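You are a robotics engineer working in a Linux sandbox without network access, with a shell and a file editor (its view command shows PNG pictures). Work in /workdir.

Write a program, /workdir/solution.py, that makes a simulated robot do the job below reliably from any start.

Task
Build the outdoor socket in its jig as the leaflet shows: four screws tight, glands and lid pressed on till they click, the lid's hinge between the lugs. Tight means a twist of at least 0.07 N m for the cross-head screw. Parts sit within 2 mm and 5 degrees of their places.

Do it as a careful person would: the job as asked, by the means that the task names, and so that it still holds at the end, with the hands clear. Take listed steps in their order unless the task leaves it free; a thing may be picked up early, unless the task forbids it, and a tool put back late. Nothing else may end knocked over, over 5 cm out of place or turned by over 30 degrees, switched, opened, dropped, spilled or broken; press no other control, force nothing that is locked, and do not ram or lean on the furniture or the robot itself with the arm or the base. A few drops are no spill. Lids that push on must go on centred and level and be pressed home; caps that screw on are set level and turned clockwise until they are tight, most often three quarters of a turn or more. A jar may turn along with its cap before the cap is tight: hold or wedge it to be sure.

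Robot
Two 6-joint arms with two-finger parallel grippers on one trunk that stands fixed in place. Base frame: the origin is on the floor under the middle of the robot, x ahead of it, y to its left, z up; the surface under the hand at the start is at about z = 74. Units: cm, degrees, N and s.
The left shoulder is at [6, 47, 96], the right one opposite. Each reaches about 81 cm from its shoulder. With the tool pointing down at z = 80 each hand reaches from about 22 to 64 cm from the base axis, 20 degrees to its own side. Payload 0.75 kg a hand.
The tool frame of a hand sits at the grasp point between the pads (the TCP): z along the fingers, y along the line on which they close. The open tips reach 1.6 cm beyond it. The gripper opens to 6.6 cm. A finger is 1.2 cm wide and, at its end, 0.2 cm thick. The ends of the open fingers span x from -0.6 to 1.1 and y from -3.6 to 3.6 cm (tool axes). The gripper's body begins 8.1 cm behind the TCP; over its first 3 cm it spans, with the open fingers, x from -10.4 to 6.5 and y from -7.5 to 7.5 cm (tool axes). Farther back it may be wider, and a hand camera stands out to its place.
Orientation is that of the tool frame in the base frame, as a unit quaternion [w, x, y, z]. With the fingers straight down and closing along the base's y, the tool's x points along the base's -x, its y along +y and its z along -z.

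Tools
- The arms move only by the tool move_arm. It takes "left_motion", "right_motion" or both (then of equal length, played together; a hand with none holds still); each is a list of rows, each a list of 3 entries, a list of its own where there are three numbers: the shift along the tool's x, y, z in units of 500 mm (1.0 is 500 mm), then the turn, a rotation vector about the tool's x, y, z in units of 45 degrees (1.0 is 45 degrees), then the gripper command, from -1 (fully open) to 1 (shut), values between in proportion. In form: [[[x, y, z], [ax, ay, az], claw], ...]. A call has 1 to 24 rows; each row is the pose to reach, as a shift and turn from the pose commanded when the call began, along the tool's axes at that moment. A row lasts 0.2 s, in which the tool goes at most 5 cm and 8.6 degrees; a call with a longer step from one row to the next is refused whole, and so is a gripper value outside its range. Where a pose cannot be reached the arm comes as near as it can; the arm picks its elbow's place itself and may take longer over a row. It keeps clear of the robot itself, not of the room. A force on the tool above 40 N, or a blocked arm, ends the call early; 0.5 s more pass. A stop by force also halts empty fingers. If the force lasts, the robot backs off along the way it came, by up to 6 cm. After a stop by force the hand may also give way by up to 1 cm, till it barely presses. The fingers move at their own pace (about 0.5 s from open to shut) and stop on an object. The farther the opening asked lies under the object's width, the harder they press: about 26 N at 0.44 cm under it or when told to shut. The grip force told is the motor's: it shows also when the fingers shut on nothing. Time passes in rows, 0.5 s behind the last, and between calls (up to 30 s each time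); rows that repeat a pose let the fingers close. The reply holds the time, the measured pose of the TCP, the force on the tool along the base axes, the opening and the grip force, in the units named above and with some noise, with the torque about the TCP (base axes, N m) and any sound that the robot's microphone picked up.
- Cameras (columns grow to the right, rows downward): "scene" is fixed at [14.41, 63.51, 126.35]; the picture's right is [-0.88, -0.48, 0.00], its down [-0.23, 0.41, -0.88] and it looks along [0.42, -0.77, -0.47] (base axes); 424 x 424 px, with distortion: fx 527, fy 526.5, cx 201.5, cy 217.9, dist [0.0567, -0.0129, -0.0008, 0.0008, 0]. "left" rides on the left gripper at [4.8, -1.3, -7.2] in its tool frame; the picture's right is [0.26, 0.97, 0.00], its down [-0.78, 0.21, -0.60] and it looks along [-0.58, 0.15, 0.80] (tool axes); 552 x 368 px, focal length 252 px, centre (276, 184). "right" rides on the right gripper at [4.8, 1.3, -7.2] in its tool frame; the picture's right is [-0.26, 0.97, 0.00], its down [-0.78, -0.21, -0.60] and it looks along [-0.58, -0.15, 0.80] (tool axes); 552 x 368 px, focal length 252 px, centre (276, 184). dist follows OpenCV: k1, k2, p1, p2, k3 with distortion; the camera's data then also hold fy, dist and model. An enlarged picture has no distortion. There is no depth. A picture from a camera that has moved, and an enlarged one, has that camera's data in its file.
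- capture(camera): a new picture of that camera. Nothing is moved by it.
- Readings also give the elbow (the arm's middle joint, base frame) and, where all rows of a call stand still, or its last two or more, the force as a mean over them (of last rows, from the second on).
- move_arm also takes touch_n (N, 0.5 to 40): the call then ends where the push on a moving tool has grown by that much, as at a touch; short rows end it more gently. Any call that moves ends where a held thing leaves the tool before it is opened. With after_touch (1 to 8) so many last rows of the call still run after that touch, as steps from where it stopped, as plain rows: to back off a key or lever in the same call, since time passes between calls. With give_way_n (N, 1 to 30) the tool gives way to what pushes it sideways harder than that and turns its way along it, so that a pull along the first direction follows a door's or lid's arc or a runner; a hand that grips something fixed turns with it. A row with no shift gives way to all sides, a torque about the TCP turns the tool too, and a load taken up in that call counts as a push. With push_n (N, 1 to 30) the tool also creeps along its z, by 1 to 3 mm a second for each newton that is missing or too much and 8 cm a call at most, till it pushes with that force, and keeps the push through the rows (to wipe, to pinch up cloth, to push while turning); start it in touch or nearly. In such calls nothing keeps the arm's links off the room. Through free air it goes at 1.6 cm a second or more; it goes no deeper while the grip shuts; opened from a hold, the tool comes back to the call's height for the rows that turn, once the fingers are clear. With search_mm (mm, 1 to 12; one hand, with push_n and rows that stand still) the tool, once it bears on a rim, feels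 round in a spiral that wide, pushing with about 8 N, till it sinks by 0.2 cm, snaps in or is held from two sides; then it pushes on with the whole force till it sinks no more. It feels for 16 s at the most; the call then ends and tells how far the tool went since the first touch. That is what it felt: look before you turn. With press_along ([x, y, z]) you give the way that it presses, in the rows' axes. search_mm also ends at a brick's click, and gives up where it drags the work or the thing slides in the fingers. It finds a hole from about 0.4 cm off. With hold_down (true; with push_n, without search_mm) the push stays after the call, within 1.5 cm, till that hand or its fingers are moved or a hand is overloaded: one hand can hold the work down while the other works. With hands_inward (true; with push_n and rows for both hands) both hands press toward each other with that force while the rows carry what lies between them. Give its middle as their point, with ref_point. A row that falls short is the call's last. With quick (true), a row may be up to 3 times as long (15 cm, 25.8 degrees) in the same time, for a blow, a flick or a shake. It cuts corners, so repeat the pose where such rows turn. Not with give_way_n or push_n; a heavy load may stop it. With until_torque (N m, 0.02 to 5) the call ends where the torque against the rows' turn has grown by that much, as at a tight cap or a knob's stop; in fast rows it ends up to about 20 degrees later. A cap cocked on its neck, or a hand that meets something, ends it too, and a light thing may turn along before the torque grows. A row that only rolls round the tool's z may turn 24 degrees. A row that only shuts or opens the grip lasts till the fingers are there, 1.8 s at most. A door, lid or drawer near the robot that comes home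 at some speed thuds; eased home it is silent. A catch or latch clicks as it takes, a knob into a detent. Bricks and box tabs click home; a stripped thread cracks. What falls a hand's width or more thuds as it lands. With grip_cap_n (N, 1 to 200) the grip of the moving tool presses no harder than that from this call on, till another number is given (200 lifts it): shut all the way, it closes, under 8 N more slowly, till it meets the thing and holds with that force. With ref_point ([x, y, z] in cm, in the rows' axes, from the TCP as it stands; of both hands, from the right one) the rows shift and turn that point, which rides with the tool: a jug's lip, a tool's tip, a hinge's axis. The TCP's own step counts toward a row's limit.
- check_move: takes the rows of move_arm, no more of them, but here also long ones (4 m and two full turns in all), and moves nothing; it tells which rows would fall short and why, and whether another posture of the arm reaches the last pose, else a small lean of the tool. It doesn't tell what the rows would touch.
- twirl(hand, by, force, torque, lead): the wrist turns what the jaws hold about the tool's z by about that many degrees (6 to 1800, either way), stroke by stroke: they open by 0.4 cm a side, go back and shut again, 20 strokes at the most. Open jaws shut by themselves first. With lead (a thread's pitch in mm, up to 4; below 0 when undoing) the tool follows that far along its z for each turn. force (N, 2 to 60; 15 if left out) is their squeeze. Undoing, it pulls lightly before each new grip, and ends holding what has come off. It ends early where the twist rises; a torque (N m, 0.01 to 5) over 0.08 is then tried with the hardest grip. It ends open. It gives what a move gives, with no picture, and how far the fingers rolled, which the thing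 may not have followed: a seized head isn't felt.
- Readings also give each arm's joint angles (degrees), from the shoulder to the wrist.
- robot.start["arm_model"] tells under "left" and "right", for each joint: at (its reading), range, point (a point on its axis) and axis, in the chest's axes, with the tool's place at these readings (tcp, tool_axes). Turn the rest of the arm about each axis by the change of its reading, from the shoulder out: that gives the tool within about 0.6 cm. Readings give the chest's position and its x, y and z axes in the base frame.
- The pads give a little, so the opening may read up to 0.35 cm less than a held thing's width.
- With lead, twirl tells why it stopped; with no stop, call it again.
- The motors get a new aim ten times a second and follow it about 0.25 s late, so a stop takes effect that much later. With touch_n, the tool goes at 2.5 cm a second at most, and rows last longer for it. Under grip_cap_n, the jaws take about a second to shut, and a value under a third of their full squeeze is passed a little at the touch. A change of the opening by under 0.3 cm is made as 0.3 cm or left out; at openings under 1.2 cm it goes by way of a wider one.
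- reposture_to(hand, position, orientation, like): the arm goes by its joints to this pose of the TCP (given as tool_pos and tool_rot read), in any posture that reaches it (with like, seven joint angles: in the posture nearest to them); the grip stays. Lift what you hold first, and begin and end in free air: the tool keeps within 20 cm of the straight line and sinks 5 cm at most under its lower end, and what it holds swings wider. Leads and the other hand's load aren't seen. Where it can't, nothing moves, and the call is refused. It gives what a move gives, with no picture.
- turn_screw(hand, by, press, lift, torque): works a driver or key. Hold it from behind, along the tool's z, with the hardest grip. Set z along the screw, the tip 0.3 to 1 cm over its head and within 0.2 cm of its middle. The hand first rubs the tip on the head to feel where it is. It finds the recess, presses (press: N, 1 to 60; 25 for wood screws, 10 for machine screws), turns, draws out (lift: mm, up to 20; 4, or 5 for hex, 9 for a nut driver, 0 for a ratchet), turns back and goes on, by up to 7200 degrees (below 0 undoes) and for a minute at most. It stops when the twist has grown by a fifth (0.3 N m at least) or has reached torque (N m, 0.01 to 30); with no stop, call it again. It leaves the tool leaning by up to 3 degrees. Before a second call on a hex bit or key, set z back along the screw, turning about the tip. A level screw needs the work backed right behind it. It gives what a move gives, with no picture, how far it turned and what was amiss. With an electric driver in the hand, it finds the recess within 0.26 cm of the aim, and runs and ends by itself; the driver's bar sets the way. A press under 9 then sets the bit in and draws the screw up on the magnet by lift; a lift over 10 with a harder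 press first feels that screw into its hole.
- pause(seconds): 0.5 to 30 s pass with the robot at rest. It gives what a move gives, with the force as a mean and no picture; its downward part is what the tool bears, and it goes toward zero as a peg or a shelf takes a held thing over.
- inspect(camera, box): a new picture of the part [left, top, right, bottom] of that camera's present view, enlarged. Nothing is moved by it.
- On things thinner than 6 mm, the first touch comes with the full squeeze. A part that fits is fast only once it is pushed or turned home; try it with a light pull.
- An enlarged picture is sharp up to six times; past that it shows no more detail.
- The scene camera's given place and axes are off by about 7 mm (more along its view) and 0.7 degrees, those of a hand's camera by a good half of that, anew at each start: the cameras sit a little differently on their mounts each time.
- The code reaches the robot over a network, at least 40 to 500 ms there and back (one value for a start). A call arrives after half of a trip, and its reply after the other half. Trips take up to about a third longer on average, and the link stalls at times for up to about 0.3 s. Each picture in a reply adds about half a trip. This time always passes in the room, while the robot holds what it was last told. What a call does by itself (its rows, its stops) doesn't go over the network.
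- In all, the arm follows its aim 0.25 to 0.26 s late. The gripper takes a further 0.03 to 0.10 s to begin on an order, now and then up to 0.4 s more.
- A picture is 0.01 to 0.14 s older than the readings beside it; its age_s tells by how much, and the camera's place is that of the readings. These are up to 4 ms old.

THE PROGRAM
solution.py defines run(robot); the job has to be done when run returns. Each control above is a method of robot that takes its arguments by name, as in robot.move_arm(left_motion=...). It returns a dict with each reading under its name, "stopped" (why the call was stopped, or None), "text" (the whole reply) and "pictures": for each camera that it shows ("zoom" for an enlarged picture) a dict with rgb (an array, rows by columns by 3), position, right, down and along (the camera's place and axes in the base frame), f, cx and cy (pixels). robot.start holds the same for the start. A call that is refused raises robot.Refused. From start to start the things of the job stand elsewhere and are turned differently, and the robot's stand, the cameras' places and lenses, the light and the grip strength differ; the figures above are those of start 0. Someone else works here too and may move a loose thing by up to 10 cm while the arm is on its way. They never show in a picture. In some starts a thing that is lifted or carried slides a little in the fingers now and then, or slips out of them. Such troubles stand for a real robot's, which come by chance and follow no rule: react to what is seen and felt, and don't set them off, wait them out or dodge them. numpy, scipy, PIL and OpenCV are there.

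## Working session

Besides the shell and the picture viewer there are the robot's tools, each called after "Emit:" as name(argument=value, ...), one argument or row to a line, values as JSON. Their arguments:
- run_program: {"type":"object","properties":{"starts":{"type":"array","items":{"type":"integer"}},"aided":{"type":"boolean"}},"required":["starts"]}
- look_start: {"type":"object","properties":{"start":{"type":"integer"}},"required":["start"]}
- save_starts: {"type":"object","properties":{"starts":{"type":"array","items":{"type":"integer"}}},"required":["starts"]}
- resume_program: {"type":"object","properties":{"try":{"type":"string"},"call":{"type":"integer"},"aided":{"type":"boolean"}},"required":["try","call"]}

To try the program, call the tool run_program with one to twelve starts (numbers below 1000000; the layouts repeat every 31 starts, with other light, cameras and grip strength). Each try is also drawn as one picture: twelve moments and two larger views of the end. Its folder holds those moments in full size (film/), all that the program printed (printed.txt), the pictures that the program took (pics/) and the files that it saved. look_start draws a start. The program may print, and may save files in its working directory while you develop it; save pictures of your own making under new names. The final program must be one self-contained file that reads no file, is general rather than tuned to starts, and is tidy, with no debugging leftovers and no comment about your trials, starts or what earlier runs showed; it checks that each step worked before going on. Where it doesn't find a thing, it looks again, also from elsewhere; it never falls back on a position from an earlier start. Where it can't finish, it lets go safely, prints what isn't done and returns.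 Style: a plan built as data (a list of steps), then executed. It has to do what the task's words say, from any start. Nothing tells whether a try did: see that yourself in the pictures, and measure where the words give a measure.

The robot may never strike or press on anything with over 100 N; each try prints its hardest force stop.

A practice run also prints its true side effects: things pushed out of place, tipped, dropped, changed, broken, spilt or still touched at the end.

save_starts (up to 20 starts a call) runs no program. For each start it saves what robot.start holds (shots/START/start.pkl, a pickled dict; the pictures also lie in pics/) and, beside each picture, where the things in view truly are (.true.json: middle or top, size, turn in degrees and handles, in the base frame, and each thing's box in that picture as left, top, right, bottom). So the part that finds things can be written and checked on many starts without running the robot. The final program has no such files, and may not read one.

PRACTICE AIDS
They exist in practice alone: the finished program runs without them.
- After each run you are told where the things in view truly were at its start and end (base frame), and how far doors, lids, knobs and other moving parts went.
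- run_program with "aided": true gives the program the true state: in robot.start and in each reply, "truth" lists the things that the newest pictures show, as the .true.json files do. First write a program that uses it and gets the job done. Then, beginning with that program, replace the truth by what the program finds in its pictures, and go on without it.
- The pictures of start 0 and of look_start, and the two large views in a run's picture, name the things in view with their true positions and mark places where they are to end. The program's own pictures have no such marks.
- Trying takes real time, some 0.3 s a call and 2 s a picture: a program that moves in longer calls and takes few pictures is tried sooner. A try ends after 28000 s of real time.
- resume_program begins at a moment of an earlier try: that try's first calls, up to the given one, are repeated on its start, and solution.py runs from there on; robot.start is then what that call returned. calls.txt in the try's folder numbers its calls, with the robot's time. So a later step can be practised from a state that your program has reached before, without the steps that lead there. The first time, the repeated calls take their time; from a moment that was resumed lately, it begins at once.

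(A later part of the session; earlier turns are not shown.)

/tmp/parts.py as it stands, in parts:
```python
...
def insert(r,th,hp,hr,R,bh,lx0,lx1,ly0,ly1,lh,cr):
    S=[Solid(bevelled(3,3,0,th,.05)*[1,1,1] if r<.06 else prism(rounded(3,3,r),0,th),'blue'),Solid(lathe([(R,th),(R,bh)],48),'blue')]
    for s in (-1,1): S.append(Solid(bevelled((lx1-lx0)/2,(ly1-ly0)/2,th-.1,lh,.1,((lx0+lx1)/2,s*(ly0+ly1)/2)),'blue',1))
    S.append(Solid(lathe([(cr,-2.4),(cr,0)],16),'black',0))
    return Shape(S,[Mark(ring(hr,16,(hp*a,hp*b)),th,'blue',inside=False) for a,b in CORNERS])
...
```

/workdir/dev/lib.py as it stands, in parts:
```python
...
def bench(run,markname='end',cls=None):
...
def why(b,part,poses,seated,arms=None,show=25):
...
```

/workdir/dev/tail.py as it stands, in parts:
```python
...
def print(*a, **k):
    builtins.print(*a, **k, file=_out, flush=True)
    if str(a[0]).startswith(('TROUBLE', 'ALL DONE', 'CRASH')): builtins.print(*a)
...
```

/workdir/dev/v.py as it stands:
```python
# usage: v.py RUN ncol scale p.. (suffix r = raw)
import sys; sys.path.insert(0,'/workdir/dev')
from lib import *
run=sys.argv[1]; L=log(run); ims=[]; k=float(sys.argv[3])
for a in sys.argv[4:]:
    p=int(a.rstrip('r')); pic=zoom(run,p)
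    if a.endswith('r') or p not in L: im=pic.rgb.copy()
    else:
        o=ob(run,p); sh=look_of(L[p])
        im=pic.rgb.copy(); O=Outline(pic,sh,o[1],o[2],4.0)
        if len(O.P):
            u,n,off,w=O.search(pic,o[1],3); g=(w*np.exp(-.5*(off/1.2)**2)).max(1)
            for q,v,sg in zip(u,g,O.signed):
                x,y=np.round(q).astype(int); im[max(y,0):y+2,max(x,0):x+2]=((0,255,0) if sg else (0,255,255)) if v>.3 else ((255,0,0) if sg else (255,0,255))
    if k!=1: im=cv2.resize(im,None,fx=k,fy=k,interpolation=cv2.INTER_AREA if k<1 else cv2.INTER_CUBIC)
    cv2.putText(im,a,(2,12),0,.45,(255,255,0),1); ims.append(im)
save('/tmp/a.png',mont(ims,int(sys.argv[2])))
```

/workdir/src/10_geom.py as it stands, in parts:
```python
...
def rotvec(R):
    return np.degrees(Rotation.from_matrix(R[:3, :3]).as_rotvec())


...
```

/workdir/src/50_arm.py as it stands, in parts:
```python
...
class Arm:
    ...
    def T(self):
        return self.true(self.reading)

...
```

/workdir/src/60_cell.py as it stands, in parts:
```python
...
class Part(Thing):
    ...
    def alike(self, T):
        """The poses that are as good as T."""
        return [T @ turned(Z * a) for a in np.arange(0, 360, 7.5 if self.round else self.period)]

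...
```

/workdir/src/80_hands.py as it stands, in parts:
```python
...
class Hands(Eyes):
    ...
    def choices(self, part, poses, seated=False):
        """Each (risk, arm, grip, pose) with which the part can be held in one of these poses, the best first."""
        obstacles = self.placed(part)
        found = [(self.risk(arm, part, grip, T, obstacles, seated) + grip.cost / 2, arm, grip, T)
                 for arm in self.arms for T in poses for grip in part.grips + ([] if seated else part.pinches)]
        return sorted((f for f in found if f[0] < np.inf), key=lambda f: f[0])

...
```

```bash
cd /workdir && export OMP_NUM_THREADS=1 OPENBLAS_NUM_THREADS=1 && head -30 runs/054_start28/dev.txt | cut -c1-150; cat > /tmp/t.py <<'E'
import sys; sys.path.insert(0,'/workdir/dev')
from lib import *
b=bench('054_start28','s2')
for a in b.arms: print(a.side,a.shift,rotvec(a.tilt))
print(b.jig.T[:3,3],b.driver.T[:3,3],b.box.T[:3,3])
print(len(b.choices(b.box,b.box.alike(b.box.T))),len(b.choices(b.box,[b.jig.T],True)))
why(b,b.box,[b.jig.T],True,show=12)
E
python3 /tmp/t.py; python3 dev/v.py 053_start3 3 1 14 258 259 258r 261 14r
```

```text
MARK s0 call 0 clock 0
STEP 0 see how the cameras sit
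  calib left 0.9768955552633445 [-0.07  0.56 -0.57  0.11  0.    0.01]
  calib right 0.9947191813037972 [-0.48 -0.12  0.16 -0.31 -0.1  -0.16]
CPU 0
MARK s1 call 10 clock 18.7
STEP 1 find the jig, the parts and the driver
  [14 p4] r sees jig 0.73 n1154 reach 1.0 d [ 0.03 -0.02 -0.08] [ 0.2 -0.   9.8]
  [15 p5] r sees stand 0.85 n570 reach 1.0 d [ 0.01 -0.06 -0.19] [0.5 0.1 0.3]
  [16 p6] r sees electric driver 0.76 n381 reach 1.0 d [-0.95  0.14 -0.09] [0.4 2.5 1.3]
  [17 p7] r sees box 0.46 n846 reach 1.0 d [-1.32 -2.43  2.38] [-2.7  0.2  8.2]
  [18 p8] r sees gasket 0.35 n268 reach 1.0 d [-0.61 -0.24  0.17] [ 1.8 -0.7  3.4]
  [19 p9] r sees gasket 0.38 n622 reach 1.0 d [ 1.02  0.29 -1.1 ] [ 2.4 -1.7 -2. ]
  [20 p10] r sees terminal strip 0.60 n232 reach 1.0 d [ 1.81  2.64 -3.71] [3.7 0.2 2. ]
  [24 p12] r sees jig 0.86 n173 reach 2.8 d [ 0.65 -0.19 -0.66] [-0.8 -0.9 -0.2]
  [28 p14] l sees jig 1.00 n53 reach 4.1 d [-0.27 -0.58  1.48] [0.4 1.8 1.3]
  [29 p15] l sees box 0.93 n1045 reach 1.0 d [-0.04 -0.04  0.06] [-0.8 -0.  -0.2]
  [30 p16] l sees insert 0.88 n548 reach 1.0 d [ 0.07  0.09 -0.08] [0.7 1.2 0.6]
  [31 p17] l sees lid 0.89 n165 reach 1.0 d [ 0.73  0.36 -0.84] [ 5.2 -0.9 -3.7]
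  [32 p18] l sees gasket 0.99 n284 reach 1.0 d [-0.13  0.01  0.12] [-0.7  0.7 -0.3]
  [33 p19] l sees terminal strip 0.20 n134 reach 1.0 d [-0.56  0.2   0.29] [ 0.5 -0.   0.7]
  [34 p20] l sees terminal strip 0.97 n214 reach 1.0 d [-2.08 -0.81  2.92] [ 2.9 -1.6 11.4]
CPU 16
MARK s2 call 34 clock 40.8
STEP 2 set the box into the jig
[34] plan None
[34] plan None
[34] plan None
[34] plan None
[34] plan None
left [-0.183  1.332  0.063] [ 2.206  0.789 -1.382]
right [-0.085 -0.331 -0.454] [ 1.242 -1.583  2.204]
[55.851 -5.284 75.4  ] [ 66.317 -23.209  74.6  ] [36.253 15.53  74.   ]
248 0
0.38 r 29 n [ 0.48  0.   -0.87] [0. 1. 0.] jig [ 46. -14.  22. -23.  65.  55.] None
0.12 r 29 F [ 0.48  0.   -0.87] [ 0. -1.  0.] jig [  47.  -16.   27.  -24.   63. -124.] 10
0.12 r 29 F [ 0.    0.48 -0.87] [1. 0. 0.] jig [ 33. -12.  19.  25.  69. 119.] None
0.07 r 36 n [ 0.59  0.   -0.81] [0. 1. 0.] jig [ 48. -19.  34. -32.  56.  64.] 8
0.07 r 36 n [ 0.    0.59 -0.81] [-1.  0.  0.] jig [ 32. -16.  28.  33.  62. -68.] 8
-0.08 r 29 n [ 0.48  0.   -0.87] [0. 1. 0.] jig [ 47. -16.  27. -24.  63.  56.] 10
-0.08 r 29 n [ 0.    0.48 -0.87] [-1.  0.  0.] jig [ 33. -13.  20.  25.  69. -61.] None
-0.17 r 44 n [ 0.69  0.   -0.72] [0. 1. 0.] jig [ 50. -21.  43. -45.  49.  76.] 7
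-0.17 r 44 n [ 0.    0.69 -0.72] [-1.  0.  0.] jig [ 30. -18.  37.  45.  56. -79.] 7
-0.2 r 36 F [ 0.59  0.   -0.81] [ 0. -1.  0.] jig [  48.  -20.   37.  -33.   55. -115.] 8
-0.2 r 36 F [ 0.    0.59 -0.81] [1. 0. 0.] jig [ 31. -16.  31.  34.  61. 111.] 8
-0.23 r 44 F [ 0.69  0.   -0.72] [ 0. -1.  0.] jig [  50.  -22.   45.  -46.   49. -102.] 7
```

View /tmp/a.png

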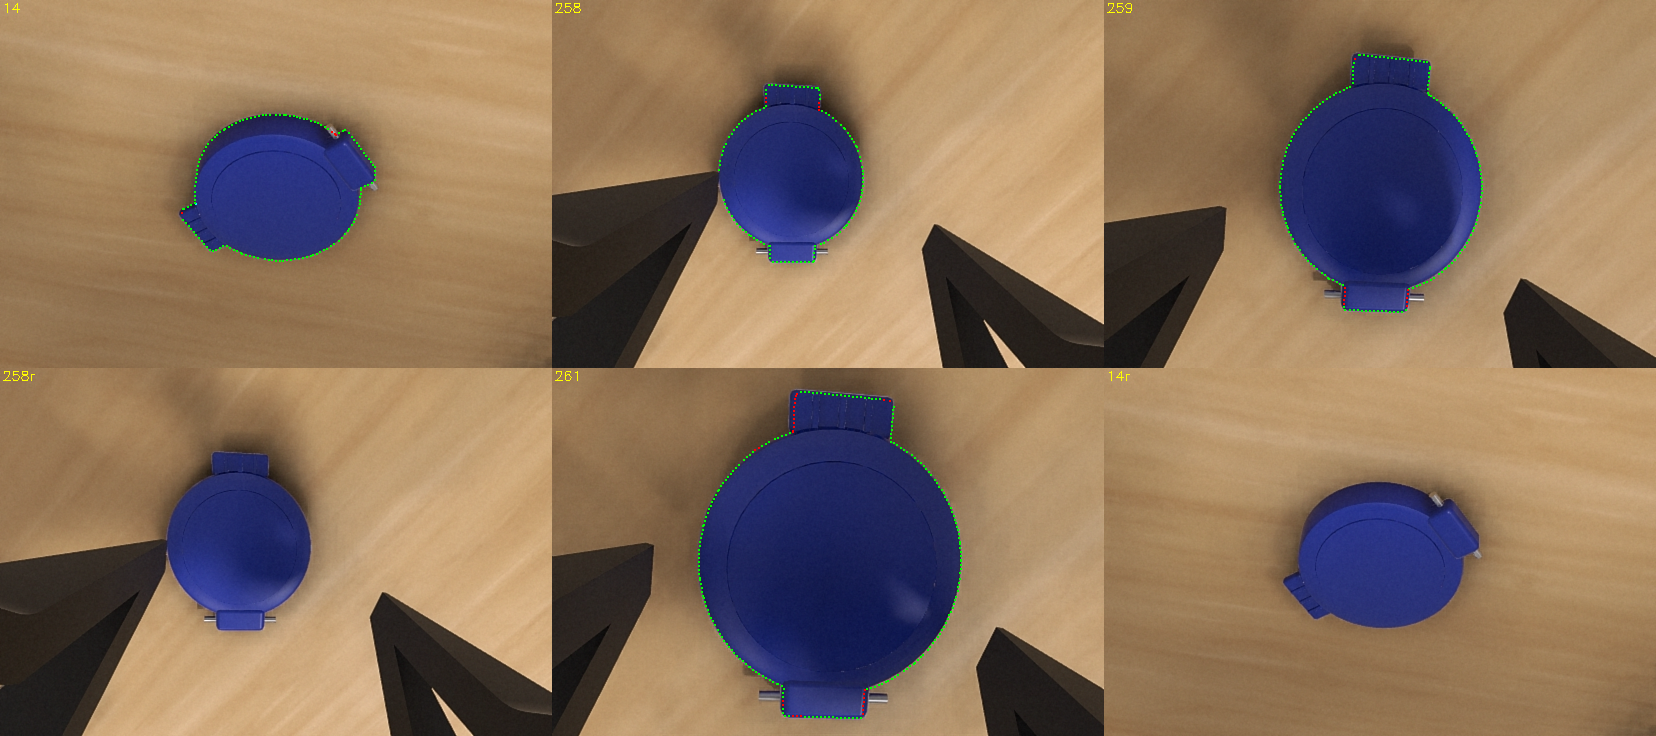

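```bash
cd /workdir; wc -l src/*.py; cat src/10_geom.py src/20_shape.py src/30_vision.py
```

```text
    99 src/10_geom.py
   144 src/20_shape.py
   221 src/30_vision.py
   125 src/40_parts.py
   284 src/50_arm.py
   293 src/60_cell.py
   242 src/70_eyes.py
   172 src/80_hands.py
   108 src/83_driver.py
   306 src/85_job.py
    19 src/88_plan.py
    21 src/90_run.py
  2034 total
"""Builds the outdoor socket in its jig.

Lengths are in cm and angles in degrees.  Poses are 4x4 matrices.  Every part has a
frame that is parallel to the jig's once the part is in place: x toward the lugs,
y along the glands, z up.
"""
import contextlib
import copy
import functools
import itertools
import math

import cv2
import numpy as np
from scipy.spatial import ConvexHull, cKDTree
from scipy.spatial.transform import Rotation

inv = np.linalg.inv
norm = np.linalg.norm
X, Y, Z = np.eye(3)
TABLE = 74.0
BACK = 70.5          # the hands keep before this line, behind which the leaflet stands
TRUNK = (18.5, 83.5)  # how far the robot's own body comes forward, and up
CORNERS = [(-1, -1), (-1, 1), (1, 1), (1, -1)]


# ---------------------------------------------------------------- geometry

def rot(vector):
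    """Rotation matrix of a rotation vector."""
    return cv2.Rodrigues(np.radians(np.asarray(vector, float)))[0]


def rotvec(R):
    return np.degrees(Rotation.from_matrix(R[:3, :3]).as_rotvec())


def pose(p=(0, 0, 0), R=None):
    T = np.eye(4)
    T[:3, 3] = p
    if R is not None:
        T[:3, :3] = R[:3, :3]
    return T


def turned(vector):
    return pose(R=rot(vector))


def flat(x, y, z, yaw=0.0):
    return pose((x, y, z), rot(Z * yaw))


def apply(T, points):
    return np.asarray(points, float) @ T[:3, :3].T + T[:3, 3]


def unit(v):
    return v / np.maximum(norm(v, axis=-1, keepdims=True), 1e-12)


def wrap(angle, period=360.0):
    return (angle + period / 2) % period - period / 2


def yaw_of(T):
    return np.degrees(np.arctan2(T[1, 0] - T[0, 1], T[0, 0] + T[1, 1]))


def angle_between(a, b):
    return np.degrees(np.arctan2(norm(np.cross(a, b)), a @ b))


def swing(a, b):
    """The smallest rotation that takes direction a to direction b."""
    return rot(unit(np.cross(a, b)) * angle_between(a, b))


def levelled(T, z=None):
    return flat(T[0, 3], T[1, 3], T[2, 3] if z is None else z, yaw_of(T))


def twist(d):
    """Pose of a six-vector: shift, then rotation vector."""
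    return pose(d[:3], rot(d[3:]))


def untwist(T):
    return np.r_[T[:3, 3], rotvec(T)]


def between(A, B, t):
    return A @ twist(untwist(inv(A) @ B) * t)


def pointing(yaw, lean):
    """Tool axes with the fingers down, leaning by `lean` toward the heading `yaw`."""
    return rot(Z * yaw) @ rot(-Y * lean) @ np.diag([-1.0, 1.0, -1.0])


# ---------------------------------------------------------------- shapes

# Where two materials meet, the one that comes first here tells the edge's look:
# weights of log red, green and blue that give a higher sum on its side.
LOOKS = {
    'blue': (-0.7, 0.0, 0.7), 'red': (0.7, -0.7, 0.0), 'yellow': (0.3, 0.3, -0.6), 'brass': (0.7, 0.0, -0.7),
    'hole': (0.0, -0.3, -0.7), 'black': (-0.6, -0.4, 0.0), 'white': (-0.5, 0.0, 1.2),
    'bright': (0.0, 0.3, 0.7), 'slate': (-0.9, -0.2, 0.2), 'steel': (-0.7, 0.0, 1.1),
    'brown': (1.0, -3.0, 1.8), 'wood': (0.0, 0.0, 0.0), 'plain': (0.0, 0.0, 0.0),
}
MATERIAL = {name: i for i, name in enumerate(LOOKS)}
LOOK = np.array(list(LOOKS.values()), np.float32)


def ring(radius, n=32, at=(0, 0), phase=0.0):
    a = np.radians(phase + np.arange(n) * 360 / n)
    return np.c_[np.cos(a), np.sin(a)] * radius + at


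def rounded(hx, hy, r=0.0, at=(0, 0), n=5):
    """Outline of a rectangle with round corners, anticlockwise."""
    out = []
    for k, (sx, sy) in enumerate([(1, 1), (-1, 1), (-1, -1), (1, -1)]):
        a = np.radians(90 * k + np.linspace(0, 90, n if r else 1))
        out.append(np.c_[sx * (hx - r) + r * np.cos(a), sy * (hy - r) + r * np.sin(a)])
    return np.vstack(out) + at


def at_height(outline, z):
    return np.c_[outline, np.full(len(outline), z)]


def prism(outline, z0, z1):
    return np.vstack([at_height(outline, z0), at_height(outline, z1)])


def lathe(profile, n=32, at=(0, 0)):
    return np.vstack([at_height(ring(r, n, at), z) for r, z in profile])


def bevelled(hx, hy, z0, z1, r, at=(0, 0)):
    """A block with all of its edges rounded."""
    out = []
    for a in np.radians([0, 30, 60, 85]):
        cut, rise = r * (1 - np.cos(a)), r * (1 - np.sin(a))
        out.append(prism(rounded(hx - cut, hy - cut, r - cut, at, 4), z0 + rise, z1 - rise))
    return np.vstack(out)


class Solid:
    """A convex piece of a shape.  `show`: 0 only hides, 1 gives its outline, 2 creases too."""

    def __init__(self, points, material, show=2):
        hull = ConvexHull(points)
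        self.points = hull.points[hull.vertices]
        self.material, self.show = MATERIAL[material], show
        eq = hull.equations
        self.planes = eq[np.unique(eq.round(5), axis=0, return_index=True)[1]]
        face, k = np.nonzero(hull.neighbors > np.arange(len(eq))[:, None])
        other = hull.neighbors[face, k]
        bend = np.sum(eq[face, :3] * eq[other, :3], 1)
        keep = bend < 0.99999
        face, k, other = face[keep], k[keep], other[keep]
        self.a = hull.points[hull.simplices[face, (k + 1) % 3]]
        self.b = hull.points[hull.simplices[face, (k + 2) % 3]]
        self.faces = eq[face], eq[other]
        self.sharp = bend[keep] < 0.6

    def moved(self, T):
        return Solid(apply(T, self.points), list(LOOKS)[self.material], self.show)

    def edges(self, eye):
        """Ends of the edges that may show, a direction across each, and its being a crease."""
        one, two = (f[:, :3] @ eye + f[:, 3] > 0 for f in self.faces)
        crease = one & two & self.sharp & (self.show > 1)
        keep = ((one != two) | crease) & (self.show > 0)
        out = np.where(crease[:, None], self.faces[0][:, :3] - self.faces[1][:, :3],
                       self.faces[0][:, :3] + self.faces[1][:, :3])
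        return self.a[keep], self.b[keep], out[keep], crease[keep]


class Mark:
    """A closed outline on a face.  With a depth it is a hole that one sees through."""

    def __init__(self, outline, z, material, frame=None, depth=0.0, inside=True):
        frame = np.eye(4) if frame is None else frame
        self.a = apply(frame, at_height(outline, z))
        self.b = np.roll(self.a, -1, 0)
        self.up = frame[:3, 2]
        self.out = unit(np.cross(self.b - self.a, self.up))
        self.material, self.depth, self.inside = MATERIAL[material], depth, inside

    def moved(self, T):
        mark, R = copy.copy(self), T[:3, :3].T
        mark.a, mark.b, mark.up, mark.out = apply(T, self.a), apply(T, self.b), self.up @ R, self.out @ R
        return mark

    def edges(self, eye):
        """Ends of the edges, the direction away from the material, and how far each is sunk."""
        sight = unit(eye - self.a)
        rise = sight @ self.up
        far_wall = (np.sum(sight * self.out, 1) < 0) * self.depth
        keep = rise > 0.3
        if self.depth:
            centre = self.a.mean(0)
            shift = (sight / np.maximum(rise, 0.1)[:, None] - self.up) * self.depth
            moved = self.a + np.where(far_wall[:, None] > 0, shift, -shift)
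            keep &= norm(moved - centre, axis=1) < norm(self.a - centre, axis=1)
        out = self.out if self.inside else -self.out
        return self.a[keep], self.b[keep], out[keep], far_wall[keep]


class Shape:
    """Convex solids and marks in one frame."""

    def __init__(self, solids, marks=()):
        self.solids, self.marks = list(solids), list(marks)
        self.points = np.vstack([s.points for s in self.solids])
        self.low, self.high = self.points.min(0), self.points.max(0)
        self.centre = (self.low + self.high) / 2
        self.planes = np.vstack([s.planes for s in self.solids]).astype(np.float32)
        self.first = np.cumsum([0] + [len(s.planes) for s in self.solids])[:-1]
        self.materials = np.array([s.material for s in self.solids])
        for s in self.solids:
            for one, two in (s.faces, s.faces[::-1]):
                s.sharp &= self.distance((s.a + s.b) / 2 + 0.03 * one[:, :3] - 0.02 * two[:, :3]) > 0

    def cast(self, eye, rays):
        """For each ray eye + t * ray: the first t at which it hits, and the material there."""
        height = self.planes[:, :3] @ eye.astype(np.float32) + self.planes[:, 3]
        rate = self.planes[:, :3] @ rays.T.astype(np.float32)
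        rate[rate == 0] = 1e-9
        t = -height[:, None] / rate
        enter = np.maximum.reduceat(np.where(rate < 0, t, -np.inf), self.first)
        leave = np.minimum.reduceat(np.where(rate > 0, t, np.inf), self.first)
        enter[(enter >= leave) | (enter < 0)] = np.inf
        return enter.min(0), self.materials[enter.argmin(0)]

    def distance(self, points):
        """How far outside the points are (a lower bound near corners; below 0 inside)."""
        height = self.planes[:, :3] @ points.T.astype(np.float32) + self.planes[:, 3:]
        return np.maximum.reduceat(height, self.first).min(0)


# ---------------------------------------------------------------- vision

class Picture:
    """One picture, with the camera's pose as the robot reads it."""

    def __init__(self, data):
        self.rgb = data['rgb']
        self.f, self.centre = float(data['f']), np.array([data['cx'], data['cy']], float) - 0.5
        axes = np.c_[data['right'], data['down'], data['along']]
        self.T = pose(data['position'], Rotation.from_matrix(axes).as_matrix())
        self.size = np.array(self.rgb.shape[1::-1])
        self.smooth = cv2.GaussianBlur(self.rgb.astype(np.float32), (0, 0), 0.8)

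    def pixels(self, points):
        """Pixels of points that are given in the camera's frame."""
        return points[..., :2] / np.maximum(points[..., 2:], 0.1) * self.f + self.centre

    def rays(self, pixels):
        d = (np.asarray(pixels, float) - self.centre) / self.f
        return np.concatenate([d, np.ones_like(d[..., :1])], -1)

    def holds(self, pixels, margin=3):
        return np.all((pixels >= margin) & (pixels < self.size - 1 - margin), -1)

    def off_bench(self, pixels):
        """Which pixels show the room behind the bench, or its wood at so flat an angle that it glares."""
        d = unit(self.rays(pixels)) @ self.T[:3, :3].T
        far = self.T[0, 3] + d[:, 0] * (self.T[2, 3] - TABLE) / np.maximum(-d[:, 2], 0.01)
        return (d[:, 2] > -0.25) | (far > BACK)

    def colours(self, pixels):
        pixels = pixels.astype(np.float32)
        return cv2.remap(self.smooth, pixels[..., 0], pixels[..., 1], cv2.INTER_LINEAR,
                         borderMode=cv2.BORDER_REPLICATE)


def cast(scene, rays):
    """Depth, material and number of the shape that each ray of the camera meets."""
    depth = np.full(len(rays), np.inf)
    material = np.full(len(rays), MATERIAL['wood'])
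    owner = np.full(len(rays), -1)
    for i, (shape, T) in enumerate(scene):
        back = inv(T)
        d, m = shape.cast(back[:3, 3], rays @ back[:3, :3].T)
        near = d < depth
        depth[near], material[near], owner[near] = d[near], m[near], i
    return depth, material, owner


def along_edges(pic, T, a, b, spacing):
    """Evenly spaced points on the segments a-b, and the segment that each lies on."""
    length = norm(pic.pixels(apply(T, a)) - pic.pixels(apply(T, b)), axis=1)
    length = np.minimum(length, 1500) * (np.minimum(apply(T, a)[:, 2], apply(T, b)[:, 2]) > 1)
    ends = np.cumsum(length)
    s = np.arange(spacing / 2, ends[-1] if len(ends) else 0, spacing)
    i = np.searchsorted(ends, s)
    return b[i] + (a[i] - b[i]) * ((ends[i] - s) / length[i])[:, None], i


class Outline:
    """The edges that a shape at pose T (camera frame) shows among other shapes."""

    def __init__(self, pic, shape, T, others=(), spacing=4.0):
        eye = inv(T)[:3, 3]
        rows = [np.zeros((0, 14))]
        for piece in shape.solids + shape.marks:
            a, b, out, extra = piece.edges(eye)
            if len(a):
                sunk = extra[:, None] * piece.up if isinstance(piece, Mark) else np.zeros_like(a)
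                kind = np.full(len(a), 2) if isinstance(piece, Mark) else extra
                rows.append(np.c_[a, b, out, sunk, kind, np.full(len(a), piece.material)])
        rows = np.vstack(rows)
        top, i = along_edges(pic, T, rows[:, 0:3], rows[:, 3:6], spacing)
        seen = pic.holds(pic.pixels(apply(T, top)))
        top, rows = top[seen], rows[i[seen]]
        self.P, self.D = top - rows[:, 9:12], unit(rows[:, 3:6] - rows[:, 0:3])
        kind, material = rows[:, 12].astype(int), rows[:, 13].astype(int)
        u, n = self.project(pic, T)
        outward = pic.pixels(apply(T, self.P + 0.01 * rows[:, 6:9])) - u
        self.D[np.sum(outward * n, 1) < 0] *= -1
        n = self.project(pic, T)[1]
        C = apply(T, top)
        u, z, count = pic.pixels(C), C[:, 2], len(C)
        scene = [(shape, T)] + list(others)
        depth, met, owner = cast(scene, pic.rays(np.vstack([u - 1.2 * n, u + 1.2 * n])))
        d_in, d_out, m_in, m_out = depth[:count], depth[count:], met[:count], met[count:]
        slack = 0.03 + 5 * z / pic.f
        grazed = (owner[:count] == 0) & (kind == 0) & (m_in == material)
        free = np.minimum(d_in + 3 * grazed, d_out) > z - slack
        own = (d_in < z + 6 * slack) & (owner[:count] == 0)
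        m_in = np.where(kind == 2, material, m_in)
        differs = (m_in != m_out) | (kind == 2)
        mine = (m_in <= m_out) | (kind == 2)
        known = differs & ~(np.isinf(d_out) & pic.off_bench(u) & (kind != 2))
        self.look = np.where(mine[:, None], LOOK[m_in], -LOOK[m_out]) * known[:, None]
        keep = free & ((kind == 2) | own & (differs | (kind == 1) | (d_out > z + 0.25 + slack)))
        dark = (MATERIAL['black'], MATERIAL['slate'])
        keep &= ~(np.isin(m_in, dark) & np.isin(m_out, dark) & (kind != 2))
        keep &= ~((kind == 1) & (m_in != material))
        if others:
            wide = cast(others, pic.rays(np.vstack([u - 5 * n, u + 5 * n])))[0].reshape(2, -1)
            keep &= wide.min(0) > z - 0.6
        self.P, self.D, self.look = self.P[keep], self.D[keep], self.look[keep]
        self.signed = self.look.any(1)

    def project(self, pic, T):
        """Pixels of the points, and the edges' outward normals there."""
        u = pic.pixels(apply(T, self.P))
        t = unit(pic.pixels(apply(T, self.P + 0.01 * self.D)) - u)
        return u, np.c_[t[:, 1], -t[:, 0]]

    def slopes(self, pic, T, pivot):
        """How far each point moves along its normal per cm and per degree about the pivot."""
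        u, n = self.project(pic, T)
        C = apply(T, self.P)
        g = np.c_[n, -np.sum(n * C[:, :2], 1) / C[:, 2]] * (pic.f / C[:, 2:])
        g = g @ T[:3, :3]
        return np.c_[g, np.radians(np.cross(self.P - pivot, g))]

    def search(self, pic, T, reach):
        """Edges of the picture across each point: their offsets and how well they suit."""
        u, n = self.project(pic, T)
        s = np.arange(-reach - 3, reach + 4)
        t = np.c_[-n[:, 1], n[:, 0]]
        line = u[:, None] + s[:, None] * n[:, None]
        c = sum(pic.colours(line + k * t[:, None]) for k in (-1.5, 0, 1.5)) / 3
        step = np.log(c[:, :-4] + 10) - np.log(c[:, 4:] + 10)
        slope = c[:, 1:-3] - c[:, 3:-1]
        plain = np.where(self.signed[:, None], 0.25, 0.6) * norm(step, axis=2) / 1.7
        suits = np.einsum('nsk,nk->ns', step, self.look)
        suits = np.where(self.signed[:, None], np.maximum(suits, plain * 0.6), plain)
        g = norm(slope, axis=2)
        left, mid, right = g[:, :-2], g[:, 1:-1], g[:, 2:]
        peak = (mid >= left) & (mid > right)
        offset = s[3:-3] + np.where(peak, 0.5 * (left - right) / np.minimum(left - 2 * mid + right, -1e-6), 0)
        suits = suits[:, 1:-1] ** 2
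        return u, n, offset, peak * suits / (suits + 0.15 ** 2) * pic.holds(line[:, 3:-3], 1)


class Fit:
    """A pose in the camera's frame, with the share of the outline that the picture bears out."""

    def __init__(self, T, score=0.0, count=0, info=None, evidence=-np.inf):
        self.T, self.score, self.count, self.shown, self.evidence = T, score, count, 1.0, evidence
        self.info = np.zeros((6, 6)) if info is None else info


def spread(across, up, tilt, yaw):
    """Prior weights for a pose that is known to so many cm and degrees in its own axes."""
    return np.diag(1 / np.array([across, across, up, tilt, tilt, yaw], float) ** 2)


def refine(pic, shape, T, others=(), prior=None, mean=None, widths=(5, 2.5, 1.2, 0.8), spacing=4.0):
    """Moves a pose till the shape's outline lies on the picture's edges."""
    prior = spread(1, 1, 5, 8) if prior is None else prior
    mean = T if mean is None else mean
    fit = Fit(T)
    blur = np.hypot(0.4, 0.008 * pic.f / max(apply(T, shape.centre)[2], 3))
    for width in widths:
        outline = Outline(pic, shape, T, others, spacing)
        if len(outline.P) < 8:
            return Fit(T)
        trust = 60 / (60 + len(outline.P) * spacing / 4) / (blur + 0.3 * width) ** 2
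        for _ in range(2):
            _, _, offset, weight = outline.search(pic, T, int(2.5 * width + 2))
            J = outline.slopes(pic, T, np.zeros(3))
            away, d = untwist(inv(mean) @ T), np.zeros(6)
            for _ in range(6):
                near = weight * np.exp(-0.5 * ((offset - (J @ d)[:, None]) / width) ** 2)
                total = near.sum(1)
                w = trust * total / (total + 0.25)
                aim = np.sum(near * offset, 1) / np.maximum(total, 1e-9)
                info = (J.T * w) @ J
                d = np.linalg.solve(info + prior, (J.T * w) @ aim - prior @ away)
            T = T @ twist(d)
        share, borne = np.where(outline.signed, 1.0, 0.3), np.minimum(near.max(1) * 1.3, 1)
        fit = Fit(T, float(borne @ share / share.sum()), len(J), info, np.sum(borne - 0.35))
    return fit


def sweep(pic, shape, guesses, reach, others=(), grain=2.0, keep=1):
    """Slides each guessed pose across the picture, shrunk by `grain`, by up to `reach` pixels.

    Gives the best ones, each as it looks there and as it was turned in the guess.
    """
    small = cv2.resize(pic.smooth, None, fx=1 / grain, fy=1 / grain, interpolation=cv2.INTER_AREA)
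    small = cv2.GaussianBlur(np.log(small + 10), (0, 0), 0.8)
    gx, gy = (cv2.Sobel(small, cv2.CV_32F, *d) / 3 for d in ((1, 0), (0, 1)))
    k = int(np.ceil(reach / grain))
    maps, found = {}, []

    def response(look, sector):
        if (look, sector) not in maps:
            a = sector * np.pi / 8
            g = -(gx * np.cos(a) + gy * np.sin(a)), gx * np.sin(a) - gy * np.cos(a)
            across, along = (v @ np.float32(look) if any(look) else norm(v, axis=2) * 0.35 for v in g)
            v = np.maximum(across - 0.8 * np.abs(along), 0) ** 2
            maps[look, sector] = np.pad(v / (v + 0.12 ** 2), k + 1)
        return maps[look, sector]

    for T in guesses:
        outline = Outline(pic, shape, T, others, 3.0 * grain)
        if len(outline.P) < 8:
            continue
        u, n = outline.project(pic, T)
        u = np.clip((u + 0.5) / grain, 0, np.array(small.shape[1::-1]) - 1).astype(int) + 1
        sectors = np.round(np.arctan2(n[:, 1], n[:, 0]) * 8 / np.pi).astype(int) % 16
        share = np.where(outline.signed, 1.0, 0.3)
        total = np.zeros((2 * k + 1, 2 * k + 1), np.float32)
        for (i, j), look, sector, w in zip(u, outline.look.tolist(), sectors, share):
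            total += w * response(tuple(look), sector)[j:j + 2 * k + 1, i:i + 2 * k + 1]
        centre = apply(T, shape.centre)
        for _ in range(math.ceil(keep / len(guesses))):
            j, i = np.unravel_index(total.argmax(), total.shape)
            ray = pic.rays(pic.pixels(centre) + np.array([i - k, j - k]) * grain)
            slid = pose(R=swing(centre, ray)) @ T
            found.append((total[j, i] / (share.sum() + 5), slid, pose(slid[:3, 3], T)))
            total[max(j - 5, 0):j + 6, max(i - 5, 0):i + 6] = 0
    return [f[1:] for f in sorted(found, key=lambda f: -f[0])[:keep]]
```

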